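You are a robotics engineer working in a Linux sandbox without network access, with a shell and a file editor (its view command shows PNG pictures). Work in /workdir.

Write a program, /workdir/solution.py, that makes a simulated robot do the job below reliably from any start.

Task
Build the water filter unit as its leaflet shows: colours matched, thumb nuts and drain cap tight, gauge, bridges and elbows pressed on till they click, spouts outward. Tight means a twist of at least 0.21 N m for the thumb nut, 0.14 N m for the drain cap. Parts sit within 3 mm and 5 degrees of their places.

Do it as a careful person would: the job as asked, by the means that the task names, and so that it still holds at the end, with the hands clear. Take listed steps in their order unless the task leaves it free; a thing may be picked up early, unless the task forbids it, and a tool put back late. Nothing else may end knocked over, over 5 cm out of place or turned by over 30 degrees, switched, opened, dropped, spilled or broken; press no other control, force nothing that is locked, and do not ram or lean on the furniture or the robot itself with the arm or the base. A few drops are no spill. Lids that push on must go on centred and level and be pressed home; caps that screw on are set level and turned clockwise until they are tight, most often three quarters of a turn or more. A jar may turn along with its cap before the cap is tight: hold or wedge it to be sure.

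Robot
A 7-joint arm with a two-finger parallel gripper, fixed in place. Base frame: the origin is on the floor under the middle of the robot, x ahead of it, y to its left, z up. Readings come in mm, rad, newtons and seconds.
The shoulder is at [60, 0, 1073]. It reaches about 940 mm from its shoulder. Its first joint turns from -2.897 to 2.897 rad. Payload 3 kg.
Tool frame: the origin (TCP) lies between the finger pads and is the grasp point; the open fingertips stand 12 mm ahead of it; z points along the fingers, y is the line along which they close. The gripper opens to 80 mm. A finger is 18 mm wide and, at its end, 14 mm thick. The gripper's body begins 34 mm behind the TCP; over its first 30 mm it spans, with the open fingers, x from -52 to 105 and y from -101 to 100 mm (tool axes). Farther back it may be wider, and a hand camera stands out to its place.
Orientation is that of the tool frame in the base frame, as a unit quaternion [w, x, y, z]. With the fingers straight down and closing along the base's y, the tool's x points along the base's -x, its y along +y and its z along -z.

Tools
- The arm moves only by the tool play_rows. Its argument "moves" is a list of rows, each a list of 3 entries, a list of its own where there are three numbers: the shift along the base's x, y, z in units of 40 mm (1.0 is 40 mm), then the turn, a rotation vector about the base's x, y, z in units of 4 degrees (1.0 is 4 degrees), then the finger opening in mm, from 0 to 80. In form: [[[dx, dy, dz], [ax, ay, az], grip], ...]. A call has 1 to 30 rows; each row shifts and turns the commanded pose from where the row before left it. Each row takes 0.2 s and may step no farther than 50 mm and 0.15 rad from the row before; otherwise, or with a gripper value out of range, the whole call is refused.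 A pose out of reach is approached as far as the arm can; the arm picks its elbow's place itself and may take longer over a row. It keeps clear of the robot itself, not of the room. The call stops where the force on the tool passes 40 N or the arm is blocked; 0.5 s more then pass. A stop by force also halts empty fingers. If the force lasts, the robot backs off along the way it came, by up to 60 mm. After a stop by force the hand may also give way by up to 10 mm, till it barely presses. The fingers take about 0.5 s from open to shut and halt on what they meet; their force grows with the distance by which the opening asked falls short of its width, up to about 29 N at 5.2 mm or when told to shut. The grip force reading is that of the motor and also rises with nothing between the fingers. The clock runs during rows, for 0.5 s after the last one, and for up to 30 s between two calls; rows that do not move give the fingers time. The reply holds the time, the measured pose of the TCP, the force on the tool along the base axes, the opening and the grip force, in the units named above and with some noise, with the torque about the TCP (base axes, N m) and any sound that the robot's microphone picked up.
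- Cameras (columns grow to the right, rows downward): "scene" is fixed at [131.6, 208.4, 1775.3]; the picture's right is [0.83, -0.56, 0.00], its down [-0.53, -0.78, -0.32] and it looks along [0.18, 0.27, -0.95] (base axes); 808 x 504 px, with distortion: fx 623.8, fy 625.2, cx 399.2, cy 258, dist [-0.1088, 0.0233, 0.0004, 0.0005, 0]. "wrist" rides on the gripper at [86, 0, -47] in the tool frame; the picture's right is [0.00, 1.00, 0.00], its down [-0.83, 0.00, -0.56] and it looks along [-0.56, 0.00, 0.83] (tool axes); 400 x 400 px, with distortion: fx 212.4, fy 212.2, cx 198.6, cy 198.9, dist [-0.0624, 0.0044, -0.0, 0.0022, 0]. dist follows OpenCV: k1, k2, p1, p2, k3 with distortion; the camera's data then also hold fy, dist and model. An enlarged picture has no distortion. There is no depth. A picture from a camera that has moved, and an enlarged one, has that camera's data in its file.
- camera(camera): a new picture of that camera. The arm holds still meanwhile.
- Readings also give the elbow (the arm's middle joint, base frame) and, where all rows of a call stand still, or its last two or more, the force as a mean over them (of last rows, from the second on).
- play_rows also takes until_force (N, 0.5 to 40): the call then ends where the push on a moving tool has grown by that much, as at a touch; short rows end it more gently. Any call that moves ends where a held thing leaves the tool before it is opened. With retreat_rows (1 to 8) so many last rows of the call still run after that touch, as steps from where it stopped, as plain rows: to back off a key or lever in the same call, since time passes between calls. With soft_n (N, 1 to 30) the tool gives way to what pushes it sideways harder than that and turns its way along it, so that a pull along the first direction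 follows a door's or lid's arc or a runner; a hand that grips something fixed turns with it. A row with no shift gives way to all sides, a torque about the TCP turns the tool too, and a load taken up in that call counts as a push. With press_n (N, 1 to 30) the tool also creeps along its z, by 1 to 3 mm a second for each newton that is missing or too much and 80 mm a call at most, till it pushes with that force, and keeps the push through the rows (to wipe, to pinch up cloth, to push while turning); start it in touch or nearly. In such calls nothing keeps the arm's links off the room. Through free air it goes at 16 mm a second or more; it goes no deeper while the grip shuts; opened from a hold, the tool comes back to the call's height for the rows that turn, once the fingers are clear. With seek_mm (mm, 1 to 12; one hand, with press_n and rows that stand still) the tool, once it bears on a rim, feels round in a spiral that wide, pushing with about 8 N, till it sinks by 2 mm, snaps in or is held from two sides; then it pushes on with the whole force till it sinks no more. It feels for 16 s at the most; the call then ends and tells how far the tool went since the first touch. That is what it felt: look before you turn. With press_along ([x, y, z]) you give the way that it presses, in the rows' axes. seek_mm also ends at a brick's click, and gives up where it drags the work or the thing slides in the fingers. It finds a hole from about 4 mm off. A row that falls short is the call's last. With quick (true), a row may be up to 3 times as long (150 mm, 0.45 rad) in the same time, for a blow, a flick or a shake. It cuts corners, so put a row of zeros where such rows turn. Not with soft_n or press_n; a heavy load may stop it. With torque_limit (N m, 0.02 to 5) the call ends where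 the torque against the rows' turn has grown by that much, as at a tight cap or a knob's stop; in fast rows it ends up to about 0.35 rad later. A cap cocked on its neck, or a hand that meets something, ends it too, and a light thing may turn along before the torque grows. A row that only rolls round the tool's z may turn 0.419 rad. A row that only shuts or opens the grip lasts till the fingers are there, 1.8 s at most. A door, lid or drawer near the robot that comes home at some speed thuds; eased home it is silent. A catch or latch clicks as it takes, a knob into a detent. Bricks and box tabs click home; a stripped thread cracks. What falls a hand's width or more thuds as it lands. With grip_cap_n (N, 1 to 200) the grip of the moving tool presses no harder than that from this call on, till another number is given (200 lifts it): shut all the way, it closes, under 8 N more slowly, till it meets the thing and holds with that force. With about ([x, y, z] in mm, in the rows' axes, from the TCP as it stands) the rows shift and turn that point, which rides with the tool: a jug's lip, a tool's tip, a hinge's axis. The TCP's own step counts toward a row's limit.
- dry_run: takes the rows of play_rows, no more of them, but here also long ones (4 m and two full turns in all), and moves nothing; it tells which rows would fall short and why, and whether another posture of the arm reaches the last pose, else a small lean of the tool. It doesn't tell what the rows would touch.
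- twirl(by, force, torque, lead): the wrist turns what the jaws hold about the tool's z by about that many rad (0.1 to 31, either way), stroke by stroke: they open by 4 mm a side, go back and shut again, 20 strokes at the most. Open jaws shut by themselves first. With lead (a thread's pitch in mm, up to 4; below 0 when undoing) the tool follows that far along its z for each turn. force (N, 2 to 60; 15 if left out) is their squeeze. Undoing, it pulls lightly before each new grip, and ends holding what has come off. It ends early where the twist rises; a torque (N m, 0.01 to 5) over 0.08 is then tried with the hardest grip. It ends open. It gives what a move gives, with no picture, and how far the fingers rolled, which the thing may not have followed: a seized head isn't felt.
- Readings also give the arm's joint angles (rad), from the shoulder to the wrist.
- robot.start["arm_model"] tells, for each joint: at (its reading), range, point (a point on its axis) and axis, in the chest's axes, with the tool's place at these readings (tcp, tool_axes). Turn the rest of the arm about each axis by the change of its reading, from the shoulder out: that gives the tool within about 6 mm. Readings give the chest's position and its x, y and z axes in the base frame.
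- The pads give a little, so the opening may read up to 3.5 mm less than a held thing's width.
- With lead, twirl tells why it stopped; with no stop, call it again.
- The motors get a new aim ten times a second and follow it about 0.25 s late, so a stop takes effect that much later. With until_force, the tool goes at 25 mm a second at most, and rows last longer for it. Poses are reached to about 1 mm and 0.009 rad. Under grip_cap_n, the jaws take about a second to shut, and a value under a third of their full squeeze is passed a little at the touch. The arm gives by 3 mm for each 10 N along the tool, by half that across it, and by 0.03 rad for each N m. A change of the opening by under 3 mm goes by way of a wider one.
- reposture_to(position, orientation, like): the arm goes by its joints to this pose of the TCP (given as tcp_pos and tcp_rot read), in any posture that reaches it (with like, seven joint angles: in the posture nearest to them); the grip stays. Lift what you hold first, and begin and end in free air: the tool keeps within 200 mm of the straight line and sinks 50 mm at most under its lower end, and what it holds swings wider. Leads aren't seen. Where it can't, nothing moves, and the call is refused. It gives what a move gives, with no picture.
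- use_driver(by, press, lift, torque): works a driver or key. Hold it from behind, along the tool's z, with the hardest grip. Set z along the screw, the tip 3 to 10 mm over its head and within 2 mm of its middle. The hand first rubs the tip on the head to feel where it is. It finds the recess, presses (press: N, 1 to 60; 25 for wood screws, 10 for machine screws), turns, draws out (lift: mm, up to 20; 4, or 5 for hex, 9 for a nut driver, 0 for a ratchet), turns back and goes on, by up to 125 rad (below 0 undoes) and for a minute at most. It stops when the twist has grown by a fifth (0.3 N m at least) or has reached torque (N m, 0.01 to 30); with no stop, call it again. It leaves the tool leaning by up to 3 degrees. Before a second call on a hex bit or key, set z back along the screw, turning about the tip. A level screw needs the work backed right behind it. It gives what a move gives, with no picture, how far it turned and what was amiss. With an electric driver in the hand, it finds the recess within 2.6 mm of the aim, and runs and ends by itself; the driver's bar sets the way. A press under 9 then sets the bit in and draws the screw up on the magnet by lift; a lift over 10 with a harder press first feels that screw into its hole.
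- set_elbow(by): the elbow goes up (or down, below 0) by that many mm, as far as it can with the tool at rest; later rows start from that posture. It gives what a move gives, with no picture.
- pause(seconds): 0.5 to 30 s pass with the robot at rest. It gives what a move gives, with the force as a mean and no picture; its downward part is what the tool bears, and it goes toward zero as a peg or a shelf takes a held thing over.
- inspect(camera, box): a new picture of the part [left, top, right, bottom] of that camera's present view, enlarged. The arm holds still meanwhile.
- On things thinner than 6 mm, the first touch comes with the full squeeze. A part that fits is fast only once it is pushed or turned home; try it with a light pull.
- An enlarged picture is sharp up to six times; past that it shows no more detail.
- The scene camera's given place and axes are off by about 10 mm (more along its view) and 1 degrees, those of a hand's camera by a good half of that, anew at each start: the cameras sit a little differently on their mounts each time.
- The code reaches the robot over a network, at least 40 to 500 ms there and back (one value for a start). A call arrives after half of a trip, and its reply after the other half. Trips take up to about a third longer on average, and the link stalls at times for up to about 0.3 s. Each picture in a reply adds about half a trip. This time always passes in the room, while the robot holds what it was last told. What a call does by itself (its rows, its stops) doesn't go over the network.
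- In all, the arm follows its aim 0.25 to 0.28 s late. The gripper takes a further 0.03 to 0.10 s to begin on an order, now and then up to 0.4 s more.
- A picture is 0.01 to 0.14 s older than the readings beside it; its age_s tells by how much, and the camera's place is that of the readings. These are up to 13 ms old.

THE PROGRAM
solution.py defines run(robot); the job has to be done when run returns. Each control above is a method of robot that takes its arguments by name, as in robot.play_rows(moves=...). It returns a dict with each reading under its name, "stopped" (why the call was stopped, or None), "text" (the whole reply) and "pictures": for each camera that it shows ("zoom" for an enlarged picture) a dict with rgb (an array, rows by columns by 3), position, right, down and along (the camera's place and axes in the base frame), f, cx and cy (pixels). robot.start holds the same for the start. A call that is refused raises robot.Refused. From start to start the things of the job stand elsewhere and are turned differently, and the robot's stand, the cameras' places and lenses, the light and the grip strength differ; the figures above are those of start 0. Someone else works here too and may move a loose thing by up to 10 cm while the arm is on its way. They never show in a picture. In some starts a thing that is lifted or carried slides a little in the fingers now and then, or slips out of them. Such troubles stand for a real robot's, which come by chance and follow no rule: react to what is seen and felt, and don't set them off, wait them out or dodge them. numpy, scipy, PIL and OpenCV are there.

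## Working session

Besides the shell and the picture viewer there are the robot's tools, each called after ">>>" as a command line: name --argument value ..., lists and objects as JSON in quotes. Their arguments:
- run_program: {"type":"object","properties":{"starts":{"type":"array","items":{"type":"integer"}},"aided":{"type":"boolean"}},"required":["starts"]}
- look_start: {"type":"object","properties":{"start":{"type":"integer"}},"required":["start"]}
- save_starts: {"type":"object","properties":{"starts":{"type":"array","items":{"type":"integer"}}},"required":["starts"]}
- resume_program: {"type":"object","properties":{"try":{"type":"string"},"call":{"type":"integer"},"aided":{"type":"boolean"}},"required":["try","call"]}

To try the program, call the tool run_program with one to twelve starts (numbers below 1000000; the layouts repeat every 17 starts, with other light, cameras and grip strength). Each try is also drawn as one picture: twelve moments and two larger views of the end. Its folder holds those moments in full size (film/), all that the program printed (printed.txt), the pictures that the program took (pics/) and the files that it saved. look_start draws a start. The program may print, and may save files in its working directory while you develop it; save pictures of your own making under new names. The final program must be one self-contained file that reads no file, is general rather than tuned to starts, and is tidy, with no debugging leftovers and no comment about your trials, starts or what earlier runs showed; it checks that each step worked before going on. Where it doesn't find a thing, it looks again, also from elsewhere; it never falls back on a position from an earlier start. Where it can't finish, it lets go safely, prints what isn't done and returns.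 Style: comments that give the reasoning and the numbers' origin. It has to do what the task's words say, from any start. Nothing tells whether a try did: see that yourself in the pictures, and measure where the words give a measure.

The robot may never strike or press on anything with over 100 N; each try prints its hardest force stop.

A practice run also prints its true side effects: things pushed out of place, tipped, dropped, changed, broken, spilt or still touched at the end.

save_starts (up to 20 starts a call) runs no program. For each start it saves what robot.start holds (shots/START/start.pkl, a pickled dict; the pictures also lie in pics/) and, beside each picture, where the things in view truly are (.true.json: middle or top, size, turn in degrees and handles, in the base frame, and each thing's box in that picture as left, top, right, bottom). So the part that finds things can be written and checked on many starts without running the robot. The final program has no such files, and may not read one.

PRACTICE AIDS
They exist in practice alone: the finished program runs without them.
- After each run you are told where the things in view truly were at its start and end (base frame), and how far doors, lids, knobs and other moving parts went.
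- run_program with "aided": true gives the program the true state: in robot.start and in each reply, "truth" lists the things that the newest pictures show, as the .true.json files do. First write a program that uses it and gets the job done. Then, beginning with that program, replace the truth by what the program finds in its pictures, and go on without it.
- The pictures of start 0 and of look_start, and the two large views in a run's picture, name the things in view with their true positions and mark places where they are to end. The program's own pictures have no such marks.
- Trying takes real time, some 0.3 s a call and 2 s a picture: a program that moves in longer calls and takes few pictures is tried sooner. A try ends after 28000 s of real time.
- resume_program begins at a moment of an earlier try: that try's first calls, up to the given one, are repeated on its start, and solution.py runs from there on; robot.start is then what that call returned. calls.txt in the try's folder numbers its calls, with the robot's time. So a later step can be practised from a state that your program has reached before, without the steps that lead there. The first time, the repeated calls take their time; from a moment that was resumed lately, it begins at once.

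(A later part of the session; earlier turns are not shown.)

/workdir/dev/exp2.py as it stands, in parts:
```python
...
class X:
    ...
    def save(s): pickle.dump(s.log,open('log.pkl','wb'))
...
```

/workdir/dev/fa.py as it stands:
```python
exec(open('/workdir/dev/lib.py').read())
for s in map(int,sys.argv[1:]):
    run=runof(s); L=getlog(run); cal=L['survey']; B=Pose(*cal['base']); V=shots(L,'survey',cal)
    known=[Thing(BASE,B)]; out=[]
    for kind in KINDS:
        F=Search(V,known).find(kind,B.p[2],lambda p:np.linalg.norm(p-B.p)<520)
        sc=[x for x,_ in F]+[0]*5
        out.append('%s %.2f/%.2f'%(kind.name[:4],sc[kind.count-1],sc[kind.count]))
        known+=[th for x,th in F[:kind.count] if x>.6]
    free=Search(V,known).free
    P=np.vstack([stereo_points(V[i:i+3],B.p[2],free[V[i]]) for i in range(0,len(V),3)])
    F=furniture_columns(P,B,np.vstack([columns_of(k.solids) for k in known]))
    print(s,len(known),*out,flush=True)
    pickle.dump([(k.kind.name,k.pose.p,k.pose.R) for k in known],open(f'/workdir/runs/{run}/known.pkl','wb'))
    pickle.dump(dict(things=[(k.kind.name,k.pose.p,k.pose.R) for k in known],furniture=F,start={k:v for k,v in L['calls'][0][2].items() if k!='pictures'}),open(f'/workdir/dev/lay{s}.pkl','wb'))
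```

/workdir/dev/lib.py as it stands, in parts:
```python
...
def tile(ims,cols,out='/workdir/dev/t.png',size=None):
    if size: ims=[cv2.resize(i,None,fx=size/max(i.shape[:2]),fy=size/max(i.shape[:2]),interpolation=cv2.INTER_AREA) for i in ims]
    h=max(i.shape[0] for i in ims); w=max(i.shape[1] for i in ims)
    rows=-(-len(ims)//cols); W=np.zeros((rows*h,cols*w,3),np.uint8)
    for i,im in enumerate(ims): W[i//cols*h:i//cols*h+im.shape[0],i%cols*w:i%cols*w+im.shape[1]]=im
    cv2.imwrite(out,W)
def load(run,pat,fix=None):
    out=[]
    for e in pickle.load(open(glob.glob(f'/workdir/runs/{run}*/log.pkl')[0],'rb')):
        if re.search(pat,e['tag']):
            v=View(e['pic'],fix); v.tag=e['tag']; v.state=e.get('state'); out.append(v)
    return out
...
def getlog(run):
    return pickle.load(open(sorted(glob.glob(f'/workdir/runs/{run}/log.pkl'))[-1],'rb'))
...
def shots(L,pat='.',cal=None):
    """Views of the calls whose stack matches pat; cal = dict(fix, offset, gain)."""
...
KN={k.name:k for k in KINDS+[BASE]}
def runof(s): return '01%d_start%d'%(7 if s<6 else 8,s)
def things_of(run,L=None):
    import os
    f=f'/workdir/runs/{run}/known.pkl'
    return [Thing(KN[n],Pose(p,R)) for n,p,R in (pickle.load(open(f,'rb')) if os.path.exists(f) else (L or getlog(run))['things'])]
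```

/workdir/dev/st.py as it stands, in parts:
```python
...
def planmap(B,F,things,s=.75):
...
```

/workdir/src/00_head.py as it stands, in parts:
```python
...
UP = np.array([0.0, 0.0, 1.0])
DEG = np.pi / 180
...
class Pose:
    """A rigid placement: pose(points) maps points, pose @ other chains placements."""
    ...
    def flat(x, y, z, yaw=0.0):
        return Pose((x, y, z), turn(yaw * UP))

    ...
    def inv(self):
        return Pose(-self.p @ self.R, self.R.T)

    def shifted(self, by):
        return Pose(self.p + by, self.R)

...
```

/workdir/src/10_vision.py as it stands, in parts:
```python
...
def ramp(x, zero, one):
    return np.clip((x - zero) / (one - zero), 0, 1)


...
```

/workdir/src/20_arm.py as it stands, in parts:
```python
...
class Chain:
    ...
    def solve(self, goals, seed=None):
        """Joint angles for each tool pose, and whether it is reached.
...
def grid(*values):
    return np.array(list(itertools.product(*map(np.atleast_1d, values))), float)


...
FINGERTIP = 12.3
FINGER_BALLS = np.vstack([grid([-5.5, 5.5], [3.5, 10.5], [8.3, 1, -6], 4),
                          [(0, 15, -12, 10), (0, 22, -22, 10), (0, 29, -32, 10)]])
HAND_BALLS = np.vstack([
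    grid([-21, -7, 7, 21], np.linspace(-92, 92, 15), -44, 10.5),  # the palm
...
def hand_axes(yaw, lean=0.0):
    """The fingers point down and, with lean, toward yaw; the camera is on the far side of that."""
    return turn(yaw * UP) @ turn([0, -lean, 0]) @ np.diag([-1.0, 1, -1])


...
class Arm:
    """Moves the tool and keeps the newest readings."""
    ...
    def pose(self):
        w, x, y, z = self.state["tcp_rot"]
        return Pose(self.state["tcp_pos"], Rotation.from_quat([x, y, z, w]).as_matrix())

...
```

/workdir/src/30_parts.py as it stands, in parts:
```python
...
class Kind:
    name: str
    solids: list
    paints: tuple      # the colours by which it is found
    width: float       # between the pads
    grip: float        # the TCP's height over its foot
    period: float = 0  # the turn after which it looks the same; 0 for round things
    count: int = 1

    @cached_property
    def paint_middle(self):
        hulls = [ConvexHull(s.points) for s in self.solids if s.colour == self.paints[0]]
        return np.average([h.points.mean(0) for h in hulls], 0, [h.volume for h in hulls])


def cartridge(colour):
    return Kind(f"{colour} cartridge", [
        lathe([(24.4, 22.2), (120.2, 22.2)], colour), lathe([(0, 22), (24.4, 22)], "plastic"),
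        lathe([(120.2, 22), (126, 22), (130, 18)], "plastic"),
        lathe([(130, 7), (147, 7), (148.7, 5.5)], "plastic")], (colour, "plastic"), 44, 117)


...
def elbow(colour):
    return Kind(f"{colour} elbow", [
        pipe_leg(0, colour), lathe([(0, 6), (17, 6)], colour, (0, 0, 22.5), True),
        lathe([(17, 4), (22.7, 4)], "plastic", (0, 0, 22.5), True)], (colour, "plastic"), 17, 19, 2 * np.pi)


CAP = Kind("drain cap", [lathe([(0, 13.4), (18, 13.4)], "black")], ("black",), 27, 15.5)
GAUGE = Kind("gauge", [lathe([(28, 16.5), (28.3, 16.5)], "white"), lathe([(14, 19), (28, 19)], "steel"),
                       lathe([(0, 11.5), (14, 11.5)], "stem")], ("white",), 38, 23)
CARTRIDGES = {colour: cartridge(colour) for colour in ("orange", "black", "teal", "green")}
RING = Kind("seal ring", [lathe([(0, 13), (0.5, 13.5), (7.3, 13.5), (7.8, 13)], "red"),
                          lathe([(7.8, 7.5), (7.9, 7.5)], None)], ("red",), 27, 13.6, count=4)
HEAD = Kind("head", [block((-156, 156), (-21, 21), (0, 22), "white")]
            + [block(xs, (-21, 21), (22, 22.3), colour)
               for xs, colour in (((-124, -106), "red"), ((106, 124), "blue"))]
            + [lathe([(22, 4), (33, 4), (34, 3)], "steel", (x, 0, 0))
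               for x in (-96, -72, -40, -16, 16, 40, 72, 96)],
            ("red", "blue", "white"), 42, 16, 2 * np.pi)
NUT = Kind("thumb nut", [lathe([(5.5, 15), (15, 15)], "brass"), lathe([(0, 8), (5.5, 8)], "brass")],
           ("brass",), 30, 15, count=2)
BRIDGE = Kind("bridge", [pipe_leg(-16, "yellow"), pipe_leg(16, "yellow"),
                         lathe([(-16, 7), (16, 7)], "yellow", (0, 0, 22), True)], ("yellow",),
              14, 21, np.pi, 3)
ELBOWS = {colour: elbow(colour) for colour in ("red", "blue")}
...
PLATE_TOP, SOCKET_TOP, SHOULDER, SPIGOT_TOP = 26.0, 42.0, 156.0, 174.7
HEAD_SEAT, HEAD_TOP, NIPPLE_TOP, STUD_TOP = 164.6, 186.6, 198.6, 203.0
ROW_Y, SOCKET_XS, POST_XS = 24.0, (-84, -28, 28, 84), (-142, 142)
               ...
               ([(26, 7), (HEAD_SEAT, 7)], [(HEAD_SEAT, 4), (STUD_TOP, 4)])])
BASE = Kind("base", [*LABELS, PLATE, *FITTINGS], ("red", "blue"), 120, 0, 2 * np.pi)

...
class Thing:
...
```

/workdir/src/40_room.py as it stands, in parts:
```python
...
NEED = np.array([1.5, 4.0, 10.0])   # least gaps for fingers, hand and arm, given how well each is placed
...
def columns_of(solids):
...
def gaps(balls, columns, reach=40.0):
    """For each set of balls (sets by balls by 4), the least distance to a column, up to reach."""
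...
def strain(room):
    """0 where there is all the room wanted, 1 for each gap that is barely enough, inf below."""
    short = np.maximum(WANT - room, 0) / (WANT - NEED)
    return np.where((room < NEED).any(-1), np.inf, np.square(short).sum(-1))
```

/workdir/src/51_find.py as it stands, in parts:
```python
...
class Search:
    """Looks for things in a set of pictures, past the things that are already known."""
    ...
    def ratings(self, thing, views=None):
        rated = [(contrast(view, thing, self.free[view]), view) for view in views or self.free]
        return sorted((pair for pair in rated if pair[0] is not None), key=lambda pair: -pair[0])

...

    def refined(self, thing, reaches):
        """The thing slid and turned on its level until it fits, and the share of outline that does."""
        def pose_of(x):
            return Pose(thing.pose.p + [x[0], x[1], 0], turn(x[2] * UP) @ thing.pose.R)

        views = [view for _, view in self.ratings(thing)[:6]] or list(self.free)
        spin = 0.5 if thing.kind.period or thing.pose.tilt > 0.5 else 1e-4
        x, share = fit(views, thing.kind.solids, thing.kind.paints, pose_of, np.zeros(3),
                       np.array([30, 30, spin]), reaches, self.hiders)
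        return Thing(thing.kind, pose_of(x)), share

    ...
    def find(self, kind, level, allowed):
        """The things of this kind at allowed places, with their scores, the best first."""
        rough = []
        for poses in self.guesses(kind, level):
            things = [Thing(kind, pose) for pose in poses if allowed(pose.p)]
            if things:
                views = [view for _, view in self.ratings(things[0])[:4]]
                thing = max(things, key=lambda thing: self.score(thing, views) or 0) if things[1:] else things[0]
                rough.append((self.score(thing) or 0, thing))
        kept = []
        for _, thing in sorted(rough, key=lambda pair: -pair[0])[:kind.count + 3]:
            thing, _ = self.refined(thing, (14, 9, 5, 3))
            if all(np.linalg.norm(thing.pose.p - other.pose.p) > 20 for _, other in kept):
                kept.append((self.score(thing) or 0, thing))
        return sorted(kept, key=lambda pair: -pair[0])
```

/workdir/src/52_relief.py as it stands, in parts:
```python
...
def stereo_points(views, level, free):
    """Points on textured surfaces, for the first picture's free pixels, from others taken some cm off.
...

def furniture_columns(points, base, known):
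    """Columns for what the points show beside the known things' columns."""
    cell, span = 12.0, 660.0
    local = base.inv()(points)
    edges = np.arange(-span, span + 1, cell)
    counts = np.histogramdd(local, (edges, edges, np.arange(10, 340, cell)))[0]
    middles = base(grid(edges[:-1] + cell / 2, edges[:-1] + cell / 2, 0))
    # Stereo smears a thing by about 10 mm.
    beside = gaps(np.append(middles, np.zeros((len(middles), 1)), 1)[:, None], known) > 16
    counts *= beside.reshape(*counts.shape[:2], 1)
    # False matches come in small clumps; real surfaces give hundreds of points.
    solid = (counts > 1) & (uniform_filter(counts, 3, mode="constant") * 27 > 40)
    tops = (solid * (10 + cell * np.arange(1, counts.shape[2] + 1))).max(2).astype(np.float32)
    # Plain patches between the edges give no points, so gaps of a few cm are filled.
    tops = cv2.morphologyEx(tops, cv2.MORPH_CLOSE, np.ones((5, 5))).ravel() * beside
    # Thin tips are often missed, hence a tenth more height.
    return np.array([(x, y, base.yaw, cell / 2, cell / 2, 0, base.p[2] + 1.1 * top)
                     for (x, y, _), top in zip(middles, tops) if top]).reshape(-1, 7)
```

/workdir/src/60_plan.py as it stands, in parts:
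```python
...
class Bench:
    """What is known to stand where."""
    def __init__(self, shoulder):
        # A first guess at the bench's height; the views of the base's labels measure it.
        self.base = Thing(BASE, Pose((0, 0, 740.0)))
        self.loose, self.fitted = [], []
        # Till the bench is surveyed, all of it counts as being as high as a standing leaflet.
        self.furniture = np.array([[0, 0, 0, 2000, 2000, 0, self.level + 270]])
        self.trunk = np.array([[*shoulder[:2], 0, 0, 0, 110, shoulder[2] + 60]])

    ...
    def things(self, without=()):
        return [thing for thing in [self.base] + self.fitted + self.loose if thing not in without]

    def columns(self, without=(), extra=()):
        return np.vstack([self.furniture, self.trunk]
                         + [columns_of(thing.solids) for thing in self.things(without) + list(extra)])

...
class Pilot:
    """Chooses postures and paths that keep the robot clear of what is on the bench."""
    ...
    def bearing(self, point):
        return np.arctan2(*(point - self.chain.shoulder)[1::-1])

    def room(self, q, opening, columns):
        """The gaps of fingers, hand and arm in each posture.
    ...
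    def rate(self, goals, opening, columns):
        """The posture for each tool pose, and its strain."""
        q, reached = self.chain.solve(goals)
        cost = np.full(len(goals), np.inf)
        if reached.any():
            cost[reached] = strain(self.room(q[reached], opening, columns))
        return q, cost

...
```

```bash
cd /workdir && mkdir -p /tmp/new && cat > /tmp/new/62_grips.py <<'EOF'
# ---------------------------------------------------------------- choosing grips

@dataclass
class Reach:
    """A pose of the tool, the arm's posture there and how awkward that is."""
    tool: Pose
    q: np.ndarray
    cost: float


@dataclass
class Move:
    """A way to take a thing from where it is to a goal."""
    thing: Thing
    pick: Reach
    place: Reach
    cost: float


def spins(period):
    """The turns about its axis after which a part looks the same."""
    return [Pose.flat(0, 0, 0, yaw) for yaw in np.arange(0, 2 * np.pi - 1e-6, period or 15 * DEG)]


def grips(kind):
    """The tool's poses on a part, in the part's frame, the upright ones first.

    The flat pads keep a part as it stood, so the hand may lean, which lengthens its reach.
    """
    for lean in np.array([0, -10, 10, -20, 20, -30, -40]) * DEG:
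        if abs(lean) <= kind.lean:
            # The fingers' lowest corner stays a good mm over the part's foot.
            height = max(kind.grip, FINGERTIP * np.cos(lean) + 9 * np.sin(abs(lean)) + 1.3)
            for yaw in (0, np.pi) if kind.period > np.pi else (0,):
                yield Pose(height * UP, hand_axes(yaw, lean)), 0.5 * lean ** 2


class Planner:
    """Finds grips that leave room both where a part is taken and where it is put."""

    def __init__(self, pilot):
        self.pilot, self.bench = pilot, pilot.bench

    def reach(self, poses, grip, opening, columns):
        """The least awkward way to hold a part so, in one of these poses."""
        tools = [pose @ grip for pose in poses]
        q, cost = self.pilot.rate(tools, opening, columns)
        # A wrist near its stops or a nearly straight elbow leaves little freedom to correct.
        chain = self.pilot.chain
        cost += 0.1 * (np.abs(q - (chain.low + chain.high) / 2)[:, 6] / 2.5) ** 4 + 0.3 * ramp(q[:, 3], 1.0, 0.5)
        best = np.argmin(cost)
        return Reach(tools[best], q[best], cost[best])

    def move(self, thing, goals, columns, upright=False):
        """The best way to bring the thing to one of the goals; its cost is inf if there is none."""
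        kind, best = thing.kind, Move(thing, None, None, np.inf)
        for grip, cost in grips(kind):
            if cost >= best.cost or (upright and cost):
                break
            pick = self.reach([thing.pose @ spin for spin in spins(kind.period)], grip, kind.width + SPREAD, columns)
            if cost + pick.cost < best.cost:
                place = self.reach(goals, grip, kind.width + RELEASE, columns)
                best = min(best, Move(thing, pick, place, cost + pick.cost + place.cost), key=lambda m: m.cost)
        return best

    def seats(self, step):
        return [self.bench.base.pose @ step.seat @ spin for spin in spins(step.kind.period)]
EOF
cat > /tmp/new/32_steps.py <<'EOF'
@dataclass(eq=False)
class Step:
    kind: Kind
    seat: Pose    # where the part's foot ends, in the base's frame
    mouth: float  # the height at which its foot meets the socket, spigot or stud
    host: Kind    # what carries that socket, spigot or stud


def leaflet(colours):
    """The leaflet's steps 2 to 8; within each, the order is free."""
    def row(kind, x, seat, mouth, host, yaw=0.0):
        return Step(kind, Pose.flat(x, ROW_Y, seat, yaw), mouth, host)

    sockets = [(x, CARTRIDGES[colour]) for x, colour in zip(SOCKET_XS, colours)]
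    return [[Step(CAP, Pose((58, -33, 28)), 36, BASE), Step(GAUGE, Pose((-58, -33, PLATE_TOP)), 38, BASE)],
            [row(kind, x, PLATE_TOP, SOCKET_TOP, BASE) for x, kind in sockets],
            [row(RING, x, SHOULDER, SPIGOT_TOP, kind) for x, kind in sockets],
            [row(HEAD, 0, HEAD_SEAT, STUD_TOP, BASE)],
            [row(NUT, x, HEAD_TOP, STUD_TOP, BASE) for x in POST_XS],
            [row(BRIDGE, x, HEAD_TOP, NIPPLE_TOP, HEAD) for x in (-56, 0, 56)],
            [row(ELBOWS["red"], -96, HEAD_TOP, NIPPLE_TOP, HEAD, np.pi),
             row(ELBOWS["blue"], 96, HEAD_TOP, NIPPLE_TOP, HEAD)]]
EOF
cat > dev/pl.py <<'EOF'
exec(open('/workdir/dev/lib.py').read())
import time
class R: 
    def __init__(s,st): s.start=st
def world(s):
    D=pickle.load(open(f'/workdir/dev/lay{s}.pkl','rb'))
    arm=Arm(R(D['start'])); b=Bench(arm.chain.shoulder); K=[Thing(KN[n],Pose(p,Rm)) for n,p,Rm in D['things']]
    b.base=K[0]; b.loose=K[1:]; b.furniture=D['furniture']
    return b,Planner(Pilot(arm,b))
if __name__=='__main__':
  for s in map(int,sys.argv[1:]):
    b,P=world(s); out=[]; t=time.time()
    for group in leaflet(list(CARTRIDGES)):
        group=list(group)
        while group:
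            best=None
            for step in group:
                for th in b.loose:
                    if th.kind is step.kind:
                        m=P.move(th,P.seats(step),b.columns([th]),step.kind in (CAP,NUT))
                        if best is None or m.cost<best[0].cost: best=(m,step)
                if len({x.kind for x in group})==1: break
            m,step=best; th=m.thing; group.remove(step); b.loose.remove(th); b.fitted.append(Thing(th.kind,b.base.pose@step.seat))
            if m.cost>.6: out.append('%s(%d,%d) %s'%(th.kind.name[:7],*b.base.pose.inv()(th.pose.p)[:2],'INF' if m.pick is None else '%.1f+%.1f L%d'%(m.pick.cost,m.place.cost,180-m.pick.tool.tilt/DEG+.5)))
    print(s,'%.0fs'%(time.time()-t),*out,sep='; ',flush=True)
EOF
```

```text
(no output)
```

```bash
cd /workdir && cat /tmp/a.txt /tmp/b.txt; cp /tmp/new/*.py src/ && python3 - <<'EOF'
p='/workdir/src/30_parts.py'; s=open(p).read()
s=s.replace('''    count: int = 1
''','''    count: int = 1
    lean: float = 1.0  # how far the hand may lean on it
''')
s=s.replace('''("red", "blue", "white"), 42, 16, 2 * np.pi)''','''("red", "blue", "white"), 42, 16, 2 * np.pi, lean=0.1)''')
open(p,'w').write(s)
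p='/workdir/src/62_grips.py'; s=open(p).read()
s=s.replace('''@dataclass
class Reach''','''SPREAD, RELEASE = 16.0, 10.0  # how much wider than a part the fingers are to take it and to let it go


@dataclass
class Reach''')
open(p,'w').write(s)
EOF
export OMP_NUM_THREADS=1; (python3 dev/pl.py 0 1 2 3 4 5 6 7 8 > /tmp/a.txt & python3 dev/pl.py 9 10 11 12 13 14 15 16 > /tmp/b.txt; wait; cat /tmp/a.txt /tmp/b.txt)
```

```text
0 19 head 0.88/0.00 oran 0.94/0.27 blac 0.88/0.33 teal 0.92/0.00 gree 0.86/0.00 gaug 0.96/0.45 drai 0.94/0.57 brid 0.81/0.33 thum 0.86/0.23 seal 0.76/0.31 red  0.89/0.33 blue 0.90/0.27
1 19 head 0.84/0.00 oran 0.94/0.13 blac 0.73/0.30 teal 0.87/0.00 gree 0.81/0.02 gaug 1.00/0.65 drai 0.92/0.49 brid 0.83/0.43 thum 0.85/0.30 seal 0.89/0.36 red  0.91/0.41 blue 0.86/0.29
2 18 head 0.87/0.28 oran 0.93/0.22 blac 0.45/0.00 teal 0.89/0.00 gree 0.86/0.00 gaug 0.97/0.46 drai 0.90/0.54 brid 0.87/0.43 thum 0.86/0.45 seal 0.87/0.41 red  0.95/0.43 blue 0.86/0.30
3 19 head 0.89/0.26 oran 0.91/0.27 blac 0.98/0.29 teal 0.94/0.04 gree 0.83/0.00 gaug 1.00/0.37 drai 0.95/0.40 brid 0.84/0.39 thum 0.86/0.45 seal 0.78/0.20 red  0.93/0.38 blue 0.91/0.30
4 19 head 0.87/0.30 oran 0.90/0.20 blac 0.94/0.25 teal 0.96/0.00 gree 0.96/-0.07 gaug 0.98/0.21 drai 0.93/0.52 brid 0.86/0.37 thum 0.88/0.47 seal 0.81/0.35 red  0.94/0.36 blue 0.83/0.27
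5 19 head 0.88/0.27 oran 0.85/0.40 blac 0.79/0.29 teal 0.86/0.04 gree 0.84/0.15 gaug 0.98/0.51 drai 0.98/0.48 brid 0.88/0.45 thum 0.85/0.44 seal 0.84/0.56 red  0.97/0.30 blue 0.90/0.26
6 19 head 0.86/0.12 oran 0.92/0.21 blac 0.91/0.57 teal 0.90/0.00 gree 0.86/0.00 gaug 0.98/0.61 drai 0.91/0.44 brid 0.78/0.39 thum 0.83/0.25 seal 0.72/0.41 red  0.90/0.31 blue 0.90/0.31
7 19 head 0.85/0.00 oran 0.93/0.20 blac 0.77/0.21 teal 0.91/0.00 gree 0.78/0.00 gaug 0.99/0.55 drai 0.87/0.52 brid 0.73/0.42 thum 0.83/0.45 seal 0.75/0.41 red  0.90/0.41 blue 0.85/0.31
8 19 head 0.85/0.00 oran 0.90/0.23 blac 0.96/0.35 teal 0.92/0.14 gree 0.91/-0.11 gaug 1.00/0.34 drai 0.85/0.49 brid 0.85/0.00 thum 0.88/0.41 seal 0.86/0.49 red  0.94/0.40 blue 0.83/0.12
9 19 head 0.85/0.00 oran 0.96/0.31 blac 0.87/0.26 teal 0.86/0.00 gree 0.92/0.00 gaug 1.00/0.20 drai 0.93/0.43 brid 0.87/0.41 thum 0.82/0.47 seal 0.82/0.39 red  0.88/0.29 blue 0.82/0.25
10 19 head 0.85/0.00 oran 0.92/0.37 blac 0.94/0.34 teal 0.88/-0.09 gree 0.81/0.00 gaug 0.99/0.39 drai 0.92/0.49 brid 0.86/0.35 thum 0.87/0.35 seal 0.87/0.42 red  0.89/0.43 blue 0.82/0.16
11 19 head 0.84/0.00 oran 0.94/0.21 blac 0.84/0.30 teal 0.89/0.00 gree 0.80/0.00 gaug 0.99/0.53 drai 0.92/0.49 brid 0.80/0.35 thum 0.86/0.27 seal 0.75/0.45 red  0.90/0.40 blue 0.89/0.31
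12 19 head 0.87/0.00 oran 0.95/0.34 blac 0.79/0.30 teal 0.97/0.00 gree 0.84/0.00 gaug 0.97/0.51 drai 0.91/0.42 brid 0.87/0.41 thum 0.85/0.47 seal 0.91/0.50 red  0.89/0.37 blue 0.86/0.28
13 19 head 0.84/0.23 oran 0.89/0.18 blac 0.97/0.26 teal 0.91/0.00 gree 0.86/-0.02 gaug 0.99/0.24 drai 0.94/0.49 brid 0.78/0.33 thum 0.89/0.21 seal 0.81/0.34 red  0.93/0.37 blue 0.88/0.27
14 19 head 0.85/0.28 oran 0.87/0.29 blac 0.68/0.23 teal 0.92/0.00 gree 0.81/0.00 gaug 0.97/0.46 drai 0.89/0.69 brid 0.83/0.36 thum 0.81/0.46 seal 0.79/0.59 red  0.94/0.33 blue 0.87/0.26
15 19 head 0.88/0.00 oran 0.96/0.38 blac 0.79/0.36 teal 0.88/-0.06 gree 0.89/-0.10 gaug 0.98/0.52 drai 0.95/0.47 brid 0.86/0.00 thum 0.89/0.31 seal 0.78/0.49 red  0.89/0.32 blue 0.84/0.28
16 19 head 0.86/0.27 oran 0.92/0.27 blac 0.81/0.27 teal 0.89/0.00 gree 0.77/0.00 gaug 1.00/0.45 drai 0.90/0.48 brid 0.87/0.34 thum 0.88/0.44 seal 0.82/0.34 red  0.91/0.39 blue 0.82/0.25
0; 16s; orange (241,244) 0.0+0.9 L10; seal ri(-177,131) INF; head(-34,-116) INF; thumb n(92,122) INF; bridge(20,142) INF; bridge(-74,144) INF
1; 19s; head(-73,-112) INF; thumb n(178,158) INF; thumb n(228,234) INF; blue el(196,-105) INF
9; 14s; gauge(219,72) INF; orange (36,136) 0.2+0.5 L0; head(7,-109) INF; thumb n(102,95) INF; thumb n(211,150) INF; blue el(254,-86) INF
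10; 12s; drain c(194,180) INF; teal ca(219,252) INF; head(-39,-107) INF; thumb n(215,7) INF; bridge(-310,54) INF; red elb(102,98) INF
11; 19s; drain c(-96,162) INF; seal ri(-194,133) 0.3+0.3 L40; head(-1,-114) INF; thumb n(234,60) INF; bridge(49,121) INF; blue el(225,-29) INF
12; 14s; drain c(96,132) INF; orange (179,116) 0.5+0.9 L10; seal ri(-108,101) INF; head(-15,-109) INF; thumb n(-60,126) INF; bridge(-298,102) INF; blue el(28,120) INF
13; 12s; drain c(228,92) INF; seal ri(-32,104) INF; head(1,-112) INF; thumb n(239,23) INF; bridge(-103,-176) INF; blue el(265,-109) INF
14; 11s; drain c(6,117) INF; orange (242,189) 0.2+0.9 L10; head(5,-107) INF; thumb n(137,108) INF; red elb(249,-52) 1.0+0.1 L0; blue el(229,-16) INF
15; 15s; head(19,-116) INF; thumb n(248,43) INF; thumb n(215,-17) INF; bridge(282,-207) INF; bridge(-244,-108) INF; blue el(245,96) INF
16; 14s; orange (79,108) 1.0+0.5 L0; seal ri(-263,186) INF; seal ri(-56,102) INF; head(0,-114) INF; bridge(91,-196) INF; blue el(278,5) INFTraceback (most recent call last):
  File "/workdir/dev/pl.py", line 23, in <module>
    m,step=best; th=m.thing; group.remove(step); b.loose.remove(th); b.fitted.append(Thing(th.kind,b.base.pose@step.seat))
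    ^^^^^^
TypeError: cannot unpack non-iterable NoneType object
```

```bash
cd /workdir && python3 - <<'EOF'
p='/workdir/src/51_find.py'; s=open(p).read()
s=s.replace('''    def refined(self, thing, reaches):''','''    def climbed(self, thing):
        """The thing slid on its level for as long as its score rises."""
        views = [view for _, view in self.ratings(thing)]
        views = views[::len(views) // 6 + 1]
        for step in (8, 8, 8, 4, 4):
            near = [Thing(thing.kind, thing.pose.shifted(by)) for by in step * grid([0, -1, 1], [0, -1, 1], 0)]
            thing = max(near, key=lambda thing: sum(share for share, _ in self.ratings(thing, views)))
        return thing

    def refined(self, thing, reaches):''')
s=s.replace("self.refined(thing, (14, 9, 5, 3))","self.refined(self.climbed(thing), (7, 5, 3))").replace("[:kind.count + 3]","[:kind.count + 2]")
open(p,'w').write(s)
EOF
export OMP_NUM_THREADS=1; python3 dev/fa.py 2 > /tmp/a.txt &
cat > /tmp/d.py <<'EOF'
__name__='x'
exec(open('/workdir/dev/pl.py').read())
def why(s,kind,near,ngroups):
    b,P=world(s); Bi=b.base.pose.inv()
    G=leaflet(list(CARTRIDGES))
    for g in G[:ngroups]:
        for st in g:
            b.fitted.append(Thing(st.kind,b.base.pose@st.seat)); b.loose=[t for t in b.loose if t.kind is not st.kind]
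    th=min([t for t in b.loose if t.kind is kind],key=lambda t:np.linalg.norm(Bi(t.pose.p)[:2]-near)); C=b.columns([th])
    for grip,_ in list(grips(kind))[:2]:
        T=[th.pose@sp@grip for sp in spins(kind.period)][::2]; q,ok=P.pilot.chain.solve(T)
        print(kind.name,'pick',ok*1,'\n',P.pilot.room(q,kind.width+SPREAD,C).T.round())
    st=[st for g in G for st in g if st.kind is kind][0]
    T=[x@grip for x in P.seats(st)][::2]; q,ok=P.pilot.chain.solve(T); print('place',ok*1,'\n',P.pilot.room(q,kind.width+RELEASE,C).T.round())
why(14,HEAD,(0,0),3); why(13,NUT,(239,23),4); why(16,ELBOWS['blue'],(278,5),6);  why(13,BRIDGE,(-103,-176),5)
EOF
python3 /tmp/d.py; wait; cat /tmp/a.txt
```

```text
head pick [1] 
 [[-6.]
 [ 8.]
 [40.]]
head pick [1] 
 [[-6.]
 [ 8.]
 [40.]]
place [1] 
 [[26.]
 [39.]
 [40.]]
thumb nut pick [1 1 1 1 1 1 1 1 0 0 1 1] 
 [[ 32.  18.  14.  29.  40.  40.  32.  18.  13.  40.  40.  40.]
 [ -1. -21. -21.  -6.  -9.   2.  -6. -21. -21.  -1. -20. -18.]
 [  8.   8.   8.   8.   8.   8.   8.   8.   8.   8.   8.   8.]]
thumb nut pick [1 1 1 1 1 1 1 1 0 1 1 1] 
 [[ 28.  14.  15.  34.  40.  40.  34.  21.  13.  24.  40.  40.]
 [ -6. -19. -23. -20. -11. -13. -20. -23. -17.   4. -13. -13.]
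 [ -4.  -8.  -6.   1.  17.  35.  40.  36.  15.   5.   4.   2.]]
place [1 1 1 1 1 1 1 1 1 1 1 0] 
 [[ 2.  2.  2.  2.  2.  2.  2.  2.  2.  2.  2. -1.]
 [32. 32. 32. 32. 32. 32. 32. 32. 32. 32. 32. 29.]
 [40. 40. 40. 40. 40. 40. 40. 40. 40. 40. 40. 40.]]
blue elbow pick [1] 
 [[-14.]
 [  2.]
 [-12.]]
blue elbow pick [1] 
 [[-14.]
 [  2.]
 [-12.]]
place [1] 
 [[10.]
 [22.]
 [40.]]
bridge pick [1] 
 [[-3.]
 [29.]
 [40.]]
bridge pick [1] 
 [[-5.]
 [25.]
 [40.]]
place [1] 
 [[10.]
 [39.]
 [40.]]
2 19 head 0.87/0.28 oran 0.94/0.20 blac 0.91/0.26 teal 0.89/0.00 gree 0.86/0.00 gaug 0.99/0.44 drai 0.90/0.45 brid 0.87/0.43 thum 0.86/0.45 seal 0.87/0.54 red  0.95/0.43 blue 0.87/0.31
```

```bash
cd /workdir && python3 - <<'EOF'
p='/workdir/src/20_arm.py'; s=open(p).read()
old=s[s.index("FINGER_BALLS = "):s.index("HAND_BALLS = ")]
s=s.replace(old,'''FINGER_BALLS = np.vstack([grid([-5, 5], [4, 10], [8.3, 1, -5], 4)]
                         + [grid([-5, 5], 9 + 0.64 * back, -back, 5) for back in (5, 12, 19, 26, 33)])
''')
open(p,'w').write(s)
p='/workdir/src/52_relief.py'; s=open(p).read()
old=s[s.index("def furniture_columns"):]
s=s.replace(old,'''def furniture_columns(points, base, known):
    """Columns for what the points show beside the known things' columns."""
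    cell, layer = 12.0, 4.0
    edges, heights = np.arange(-660, 661, cell), np.arange(10, 340, layer)
    counts = np.histogramdd(base.inv()(points), (edges, edges, heights))[0]
    middles = base(grid(edges[:-1] + cell / 2, edges[:-1] + cell / 2, 0))
    # Stereo smears a thing by about 10 mm.
    beside = gaps(np.append(middles, np.zeros((len(middles), 1)), 1)[:, None], known) > 14
    counts *= beside.reshape(*counts.shape[:2], 1)
    # False matches come in small clumps; real surfaces give hundreds of points.
    solid = (counts > 1) & (uniform_filter(counts, (3, 3, 7), mode="constant") * 63 > 40)
    tops = (solid * heights[1:]).max(2).astype(np.float32)
    # Plain patches between the edges give no points, so gaps of a few cm are filled.
    tops = cv2.morphologyEx(tops, cv2.MORPH_CLOSE, np.ones((5, 5))).ravel() * beside
    # The tips of tall things are often missed. For the smear, the columns are slimmer than their cells.
    tops += 0.15 * np.maximum(tops - 50, 0)
    return np.array([(x, y, 0, 0, 0, 2, base.p[2] + top) for (x, y, _), top in zip(middles, tops) if top]).reshape(-1, 7)
''')
open(p,'w').write(s)
p='/workdir/src/30_parts.py'; s=open(p).read()
s=s.replace("grip: float        # the TCP's height over its foot","grips: tuple       # the TCP's usual height over its foot, and a higher one for tight places")
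s=s.replace("44, 117)","44, (117, 124))").replace("17, 19, 2 * np.pi","17, (20, 27), 2 * np.pi").replace("27, 15.5)","27, (15.5, 21))").replace("38, 23)","38, (23, 30))")
s=s.replace("27, 13.6, count","27, (13.6,), count").replace("42, 16, 2 * np.pi","42, (18, 25), 2 * np.pi").replace("30, 15, count","30, (15, 20), count").replace("14, 21, np.pi","14, (21, 28), np.pi").replace("120, 0, 2 * np.pi","120, (), 2 * np.pi")
s=s.replace('''    lean: float = 1.0  # how far the hand may lean on it
''','''    lean: float = 1.0  # how far the hand may lean on it
    twist: float = 0   # the torque (N m) at which it counts as tight, if it is screwed on
''').replace("27, (15.5, 21))","27, (15.5, 21), twist=0.14)").replace("30, (15, 20), count=2","30, (15, 20), count=2, twist=0.21")
open(p,'w').write(s)
p='/workdir/src/60_plan.py'; s=open(p).read()
s=s.replace("self.loose, self.fitted = [], []","self.loose, self.fitted = [], []\n        self.area = None  # a polygon that surely lies on the bench")
open(p,'w').write(s)
EOF
cat > src/62_grips.py <<'EOF'
# ---------------------------------------------------------------- choosing grips

RELEASE = 9.0   # how much wider than a part the fingers open to let it go, or to take it in a tight place
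AWKWARD = 0.9   # from this cost on, a part is better moved to an open place first


@dataclass
class Reach:
    """A pose of the tool, the arm's posture there and how awkward that is."""
    tool: Pose
    q: np.ndarray
    opening: float
    cost: float


@dataclass
class Move:
    """A way to take a thing to its seat or, with no step, to a free place on the bench."""
    thing: Thing
    pick: Reach = None
    place: Reach = None
    cost: float = np.inf
    step: Step = None

    @property
    def goal(self):
        return self.place.tool @ self.pick.tool.inv() @ self.thing.pose


def cheapest(options):
    return min(options, key=lambda option: option.cost)


def spins(period):
    """The turns about its axis after which a part looks the same."""
    return [Pose.flat(0, 0, 0, yaw) for yaw in np.arange(0, 2 * np.pi - 1e-6, period or 15 * DEG)]


def grips(kind, upright):
    """The tool's poses on a part, in the part's frame, with their costs, the cheapest first.

    The flat pads keep a part as it stood, so the hand may lean, which lengthens its reach.
    """
    options = []
    for lean, (rank, height) in itertools.product(np.array([0, -10, 10, -20, 20, -30, -40]) * DEG,
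                                                  enumerate(kind.grips)):
        if abs(lean) <= (0 if upright else kind.lean):
            # The fingers' lowest corner stays a good mm over the part's foot.
            height = max(height, FINGERTIP * np.cos(lean) + 9 * np.sin(abs(lean)) + 1.3)
            options += [(Pose(height * UP, hand_axes(yaw, lean)), 0.6 * lean ** 2 + 0.15 * rank)
                        for yaw in ((0, np.pi) if kind.period > np.pi else (0,))]
    return sorted(options, key=lambda option: option[1])


class Planner:
    """Decides which part is moved next, and finds grips with room at both ends of its way."""

    def __init__(self, pilot):
        self.pilot, self.bench = pilot, pilot.bench
        self.checked = set()

    def reach(self, poses, grip, openings, columns):
        """The least awkward way to hold a part so, in one of these poses; wider openings are safer."""
        tools, chain = [pose @ grip for pose in poses], self.pilot.chain
        q, reached = chain.solve(tools)
        # A wrist near its stops or a nearly straight elbow leaves little freedom to correct.
        costs = np.tile(0.1 * ((q - (chain.low + chain.high) / 2)[:, 6] / 2.5) ** 4
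                        + 0.3 * ramp(q[:, 3], 1.0, 0.5) + np.where(reached, 0, np.inf), (len(openings), 1))
        for rank, opening in enumerate(openings if reached.any() else ()):
            costs[rank, reached] += 0.15 * rank + strain(self.pilot.room(q[reached], opening, columns))
        rank, best = np.unravel_index(np.argmin(costs), costs.shape)
        return Reach(tools[best], q[best], openings[rank], costs[rank, best])

    def move(self, thing, goals, columns, step=None):
        """The best way to bring the thing to one of the goals; its cost is inf if there is none."""
        kind, best = thing.kind, Move(thing)
        for grip, cost in grips(kind, upright=bool(step and kind.twist)):
            if cost >= best.cost - 0.1:
                break
            pick = self.reach([thing.pose @ spin for spin in spins(kind.period)], grip,
                              (kind.width + 2 * RELEASE, kind.width + RELEASE), columns)
            if cost + pick.cost < best.cost:
                place = self.reach(goals, grip, (kind.width + RELEASE,), columns) if goals else Reach(None, None, 0, 0)
                best = cheapest([best, Move(thing, pick, place, cost + pick.cost + place.cost, step)])
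        return best

    def fitting(self, thing, step, columns):
        seats = [self.bench.base.pose @ step.seat @ spin for spin in spins(step.kind.period)]
        return self.move(thing, seats, columns, step)

    def later(self, thing, steps, without=()):
        """The cost of fitting the thing once its turn has come and the unit has grown."""
        turn_of = {step.kind: n for n, group in enumerate(steps) for step in group}
        n = turn_of[thing.kind]
        step = next(step for step in steps[n] if step.kind is thing.kind)
        gone = [other for other in self.bench.loose if turn_of[other.kind] < n]
        seated = [Thing(s.kind, self.bench.base.pose @ s.seat) for s in sum(steps[:n + 1], []) if s is not step]
        return self.fitting(thing, step, self.bench.columns([thing, *gone, *without], seated)).cost

    def free_places(self, thing):
        """Places on the bench within easy reach, the roomiest first."""
        bench = self.bench
        places = bench.base.pose(grid(np.arange(-400, 400, 15), np.arange(-300, 300, 15), 0))
        away = np.linalg.norm((places - self.pilot.chain.shoulder)[:, :2], axis=1)
        places = places[(away > 280) & (away < 680)
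                        & [cv2.pointPolygonTest(bench.area, tuple(p[:2]), False) > 0 for p in places]]
        balls = np.append(places, np.zeros((len(places), 1)), 1)[:, None]
        columns = bench.columns([thing])
        # The fingers need room from all things, the hand, which is thrice as wide, from tall ones.
        tall = columns[:, 6] > bench.level + (60 if thing.kind.grips[0] < 60 else 0)
        room = np.minimum(gaps(balls, columns, 90), gaps(balls, columns[tall], 270) / 3 + 10)
        while room.max() > 32:
            place = places[room.argmax()]
            room[np.linalg.norm(places - place, axis=1) < 50] = 0
            yield place

    def aside(self, thing, steps, benefit=lambda moved: 0):
        """A move to a free place from which the thing will be easy to fit; benefit adds to its cost."""
        kind, best = thing.kind, Move(thing)
        columns = self.bench.columns([thing])
        if self.move(thing, None, columns).cost == np.inf:
            return best
        for place in itertools.islice(self.free_places(thing), 8):
            for yaw in np.arange(0, min(kind.period, np.pi) or 0.1, 30 * DEG) + self.bench.base.pose.yaw:
                moved = Thing(kind, Pose.flat(*place, yaw))
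                cost = self.later(moved, steps, [thing])
                if cost < min(best.cost, AWKWARD):
                    move = self.move(thing, [moved.pose @ spin for spin in spins(min(kind.period, np.pi))], columns)
                    move.cost += cost + benefit(moved)
                    best = cheapest([best, move])
                    if move.cost < np.inf and move.cost - move.pick.cost < 0.6:
                        return best
        return best

    def unblocking(self, thing, steps):
        """A move that clears away a loose part that keeps the hand from the thing."""
        def cost(without, extra=()):
            return self.move(thing, None, self.bench.columns([thing, *without], extra)).cost

        near = sorted((other for other in self.bench.loose if other is not thing and other.kind is not HEAD),
                      key=lambda other: np.linalg.norm(other.pose.p - thing.pose.p))[:5]
        now = cost([])
        for blockers in [*itertools.combinations(near, 1), *itertools.combinations(near, 2)]:
            if cost(blockers) < min(now - 0.6, 2.5):
                for blocker in blockers:
                    move = self.aside(blocker, steps, lambda moved: cost(blockers, [moved]) - cost(blockers))
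                    if move.cost < np.inf:
                        return move
        return Move(thing)

    def relief(self, thing, steps, cost):
        """A move that gets round fitting the thing at this cost, if there is one."""
        move = self.aside(thing, steps)
        if move.cost == np.inf or move.pick.cost > 1.5:
            clearing = self.unblocking(thing, steps)
            if clearing.cost < np.inf:
                return clearing
        return move if move.cost < np.inf and move.pick.cost < cost - 0.3 else Move(thing)

    def next_move(self, steps):
        """steps holds what remains of the leaflet, in groups."""
        order = [step.kind for step in sum(steps, [])]
        # What the growing unit would shut in is first set down in the open.
        for thing in sorted(set(self.bench.loose) - self.checked, key=lambda t: (order.index(t.kind), *t.pose.p)):
            cost = self.later(thing, steps)
            move = self.relief(thing, steps, cost) if cost > AWKWARD else Move(thing)
            if move.cost < np.inf:
                return move
            self.checked.add(thing)
        moves = [self.fitting(thing, step, self.bench.columns([thing]))
                 for kind in dict.fromkeys(step.kind for step in steps[0])
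                 for step in [next(step for step in steps[0] if step.kind is kind)]
                 for thing in self.bench.loose if thing.kind is kind]
        best = cheapest(moves)
        if best.cost == np.inf:
            best = cheapest([self.relief(move.thing, steps, np.inf) for move in moves])
        return best
EOF
cat > dev/pl.py <<'EOF'
exec(open('/workdir/dev/lib.py').read())
import time
class R: 
    def __init__(s,st): s.start=st
def world(s):
    D=pickle.load(open(f'/workdir/dev/lay{s}.pkl','rb'))
    arm=Arm(R(D['start'])); b=Bench(arm.chain.shoulder); K=[Thing(KN[n],Pose(p,Rm)) for n,p,Rm in D['things']]
    b.base=K[0]; b.loose=K[1:]; b.furniture=D['furniture']
    b.area=cv2.convexHull(np.float32([t.pose.p[:2] for t in K]))
    return b,Planner(Pilot(arm,b))
if __name__=='__main__':
  for s in map(int,sys.argv[1:]):
    b,P=world(s); out=[]; t=time.time(); steps=leaflet(list(CARTRIDGES)); Bi=b.base.pose.inv()
    for n in range(40):
        if not steps: break
        m=P.next_move(steps); th=m.thing; at='%s(%d,%d)'%(th.kind.name[:7],*Bi(th.pose.p)[:2])
        if m.cost==np.inf:
            out.append('**STUCK '+at); m.step=next(x for x in steps[0] if x.kind is th.kind)
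        elif m.cost>.8 or not m.step: out.append(at+('' if m.step else '>(%d,%d)'%tuple(Bi(m.goal.p)[:2]))+' %.1f+%.1f L%d'%(m.pick.cost,m.place.cost,180-m.pick.tool.tilt/DEG+.5))
        b.loose.remove(th)
        if m.step:
            steps[0].remove(m.step); b.fitted.append(Thing(th.kind,b.base.pose@m.step.seat)); steps=[g for g in steps if g]
        else: b.loose.append(Thing(th.kind,m.goal))
    print(s,'%.0fs'%(time.time()-t),*out,sep='; ',flush=True)
EOF
cat > dev/ff.py <<'EOF'
exec(open('/workdir/dev/lib.py').read())
import os
for s in map(int,sys.argv[1:]):
    run=runof(s); D=pickle.load(open(f'/workdir/dev/lay{s}.pkl','rb')); known=things_of(run); B=known[0].pose
    f=f'/workdir/dev/pts{s}.npy'
    if not os.path.exists(f):
        L=getlog(run); V=shots(L,'survey',L['survey']); free=Search(V,known).free
        np.save(f,np.vstack([stereo_points(V[i:i+3],B.p[2],free[V[i]]) for i in range(0,len(V),3)]).astype(np.float32))
    D['furniture']=furniture_columns(np.load(f),B,np.vstack([columns_of(k.solids) for k in known]))
    pickle.dump(D,open(f'/workdir/dev/lay{s}.pkl','wb'))
EOF
export OMP_NUM_THREADS=1; (python3 dev/ff.py 0 1 2 3 4 5 6 7 8 & python3 dev/ff.py 9 10 11 12 13 14 15 16; wait);  (timeout 330 python3 dev/pl.py 0 1 2 3 4 5 6 7 8 > /tmp/a.txt & timeout 330 python3 dev/pl.py 9 10 11 12 13 14 15 16 > /tmp/b.txt; wait; cat /tmp/a.txt /tmp/b.txt)
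```

```text
0; 98s; seal ri(-222,117)>(184,-104) 1.3+0.1 L20; black c(-41,-218)>(-114,-224) 0.0+0.0 L0; head(-34,-116)>(50,-134) 0.0+0.0 L0; thumb n(92,122)>(19,-210) 0.1+0.2 L20; seal ri(-177,131) 1.5+0.0 L10; **STUCK seal ri(184,-104); **STUCK bridge(20,142); **STUCK bridge(-74,144)
1; 34s; head(-73,-112)>(-205,-120) 0.2+0.0 L0; thumb n(178,158)>(125,-120) 0.4+0.1 L20; thumb n(228,234)>(-69,-195) 0.1+0.1 L20
9; 140s; teal ca(242,-17)>(64,-209) 0.0+0.0 L0; head(7,-109) 0.7+0.0 L0; **STUCK thumb n(102,95); **STUCK thumb n(211,150)
```

```bash
cd /workdir && cat > /tmp/d.py <<'EOF'
__name__='x'
exec(open('/workdir/dev/pl.py').read()); exec(open('/workdir/dev/st.py').read())
ims=[]
def why(s,kind,near):
    b,P=world(s); Bi=b.base.pose.inv()
    th=min([t for t in b.loose if t.kind is kind],key=lambda t:np.linalg.norm(Bi(t.pose.p)[:2]-near)); C=b.columns(b.loose)
    print(s,kind.name,near,'bearing',round((P.pilot.bearing(th.pose.p)-b.base.pose.yaw)/DEG),'shoulder',Bi(P.pilot.chain.shoulder).round())
    for grip,_ in grips(kind,False):
        T=[th.pose@sp@grip for sp in spins(kind.period)]; q,ok=P.pilot.chain.solve(T)
        if ok.any():
            r=P.pilot.room(q,kind.width+RELEASE,C); i=np.argmax((r-NEED).min(1)-1e3*~ok)
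            print('  ',round(np.degrees(np.arcsin(grip.R[0,2]))),round(grip.p[2]),ok.sum(),r[i].round(),end=';')
    print()
why(9,NUT,(102,95)); why(9,NUT,(211,150)); why(2,GAUGE,(227,235)); why(8,CAP,(255,164)); why(10,CAP,(194,180)); why(16,RING,(-263,186));why(0,RING,(-177,131))
for s in (9,10,8,16):
    b,P=world(s); F=b.furniture.copy(); F[:,5]=6; ims.append(planmap(b.base.pose,F,b.things()))
tile(ims,2)
b,P=world(1)
import cProfile,pstats
cProfile.run("P.next_move(leaflet(list(CARTRIDGES)))",'/tmp/p')
pstats.Stats('/tmp/p').sort_stats('tottime').print_stats(5)
EOF
python3 /tmp/d.py | cut -c1-420
```

```text
9 thumb nut (102, 95) bearing 73 shoulder [-128. -643.  333.]
   0 15 21 [25. -4. -4.];   -10 15 14 [-2.  2. 13.];   10 15 15 [-3.  2. 14.];   -20 16 12 [-1. -2. 36.];   20 16 14 [-3. -2. 35.];   0 20 21 [25. -4. -2.];   -30 16 11 [-2. -8. 20.];   -10 20 14 [ 1.  7. 15.];   10 20 15 [-2.  2. 15.];   -20 20 12 [ 1.  2. 37.];   20 20 14 [-1.  2. 37.];   -40 17 11 [ -8. -11.  30.];   -30 20 11 [-2. -5. 20.];   -40 20 11 [ -6. -11.  30.];
9 thumb nut (211, 150) bearing 67 shoulder [-128. -643.  333.]
   -30 16 3 [ 40. -16. -23.];   -40 17 3 [ 40. -11. -12.];   -30 20 3 [ 40. -13. -23.];   -40 20 3 [ 40. -11. -12.];
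2 gauge (227, 235) bearing 63 shoulder [-171. -547.  333.]
   -40 23 2 [ 15. -29. -18.];   -30 30 1 [ 14. -29. -13.];   -40 30 3 [ 15. -29. -18.];
8 drain cap (255, 164) bearing 58 shoulder [-217. -581.  333.]
   -40 17 2 [ 15. -23. -37.];   -40 21 2 [ 15. -22. -37.];
10 drain cap (194, 180) bearing 61 shoulder [-206. -538.  333.]
   -10 16 4 [ 28. -17.  -7.];   10 16 5 [ 28. -17.  -7.];   -20 16 6 [ 40. -16.  11.];   20 16 9 [ 40. -12.  11.];   -30 16 6 [ 40. -16.  18.];   -10 21 4 [ 28. -15.  -6.];   10 21 5 [ 28. -15.  -6.];   -20 21 6 [ 40. -15.  12.];   20 21 9 [ 40. -12.  12.];   -40 17 6 [ 35.  16. -18.];   -30 21 6 [ 40. -16.  19.];   -40 21 6 [ 35.  21. -18.];
16 seal ring (-263, 186) bearing 96 shoulder [-180. -642.  333.]
   -20 16 5 [14. -3. 33.];   20 16 7 [14. -2. 33.];   -30 16 5 [ 8.  3. 20.];   -40 17 5 [ 4. -5. 11.];
0 seal ring (-177, 131) bearing 111 shoulder [  89. -552.  334.]
   0 14 20 [ 16.  -7. -24.];   -10 15 21 [30.  7. 11.];   10 15 20 [ 13. -10.  -4.];   -20 16 17 [10. -9. -6.];   20 16 16 [ 24. -12.  40.];   -30 16 13 [ 11. -11.  15.];   -40 17 12 [19.  0. 14.];
Mon Dec 21 20:14:52 2026    /tmp/p

         1447994 function calls in 8.836 seconds

   Ordered by: internal time
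   List reduced from 181 to 5 due to restriction <5>

   ncalls  tottime  percall  cumtime  percall filename:lineno(function)
     4212    2.028    0.000    2.791    0.001 /workdir/src/20_arm.py:17(forward)
      536    1.608    0.003    1.827    0.003 /workdir/src/40_room.py:21(gaps)
      115    0.754    0.007    6.462    0.056 /workdir/src/20_arm.py:30(solve)
     4034    0.580    0.000    1.580    0.000 /workdir/src/00_head.py:33(rotvec)
    37759    0.339    0.000    0.339    0.000 {method 'reduce' of 'numpy.ufunc' objects}
```

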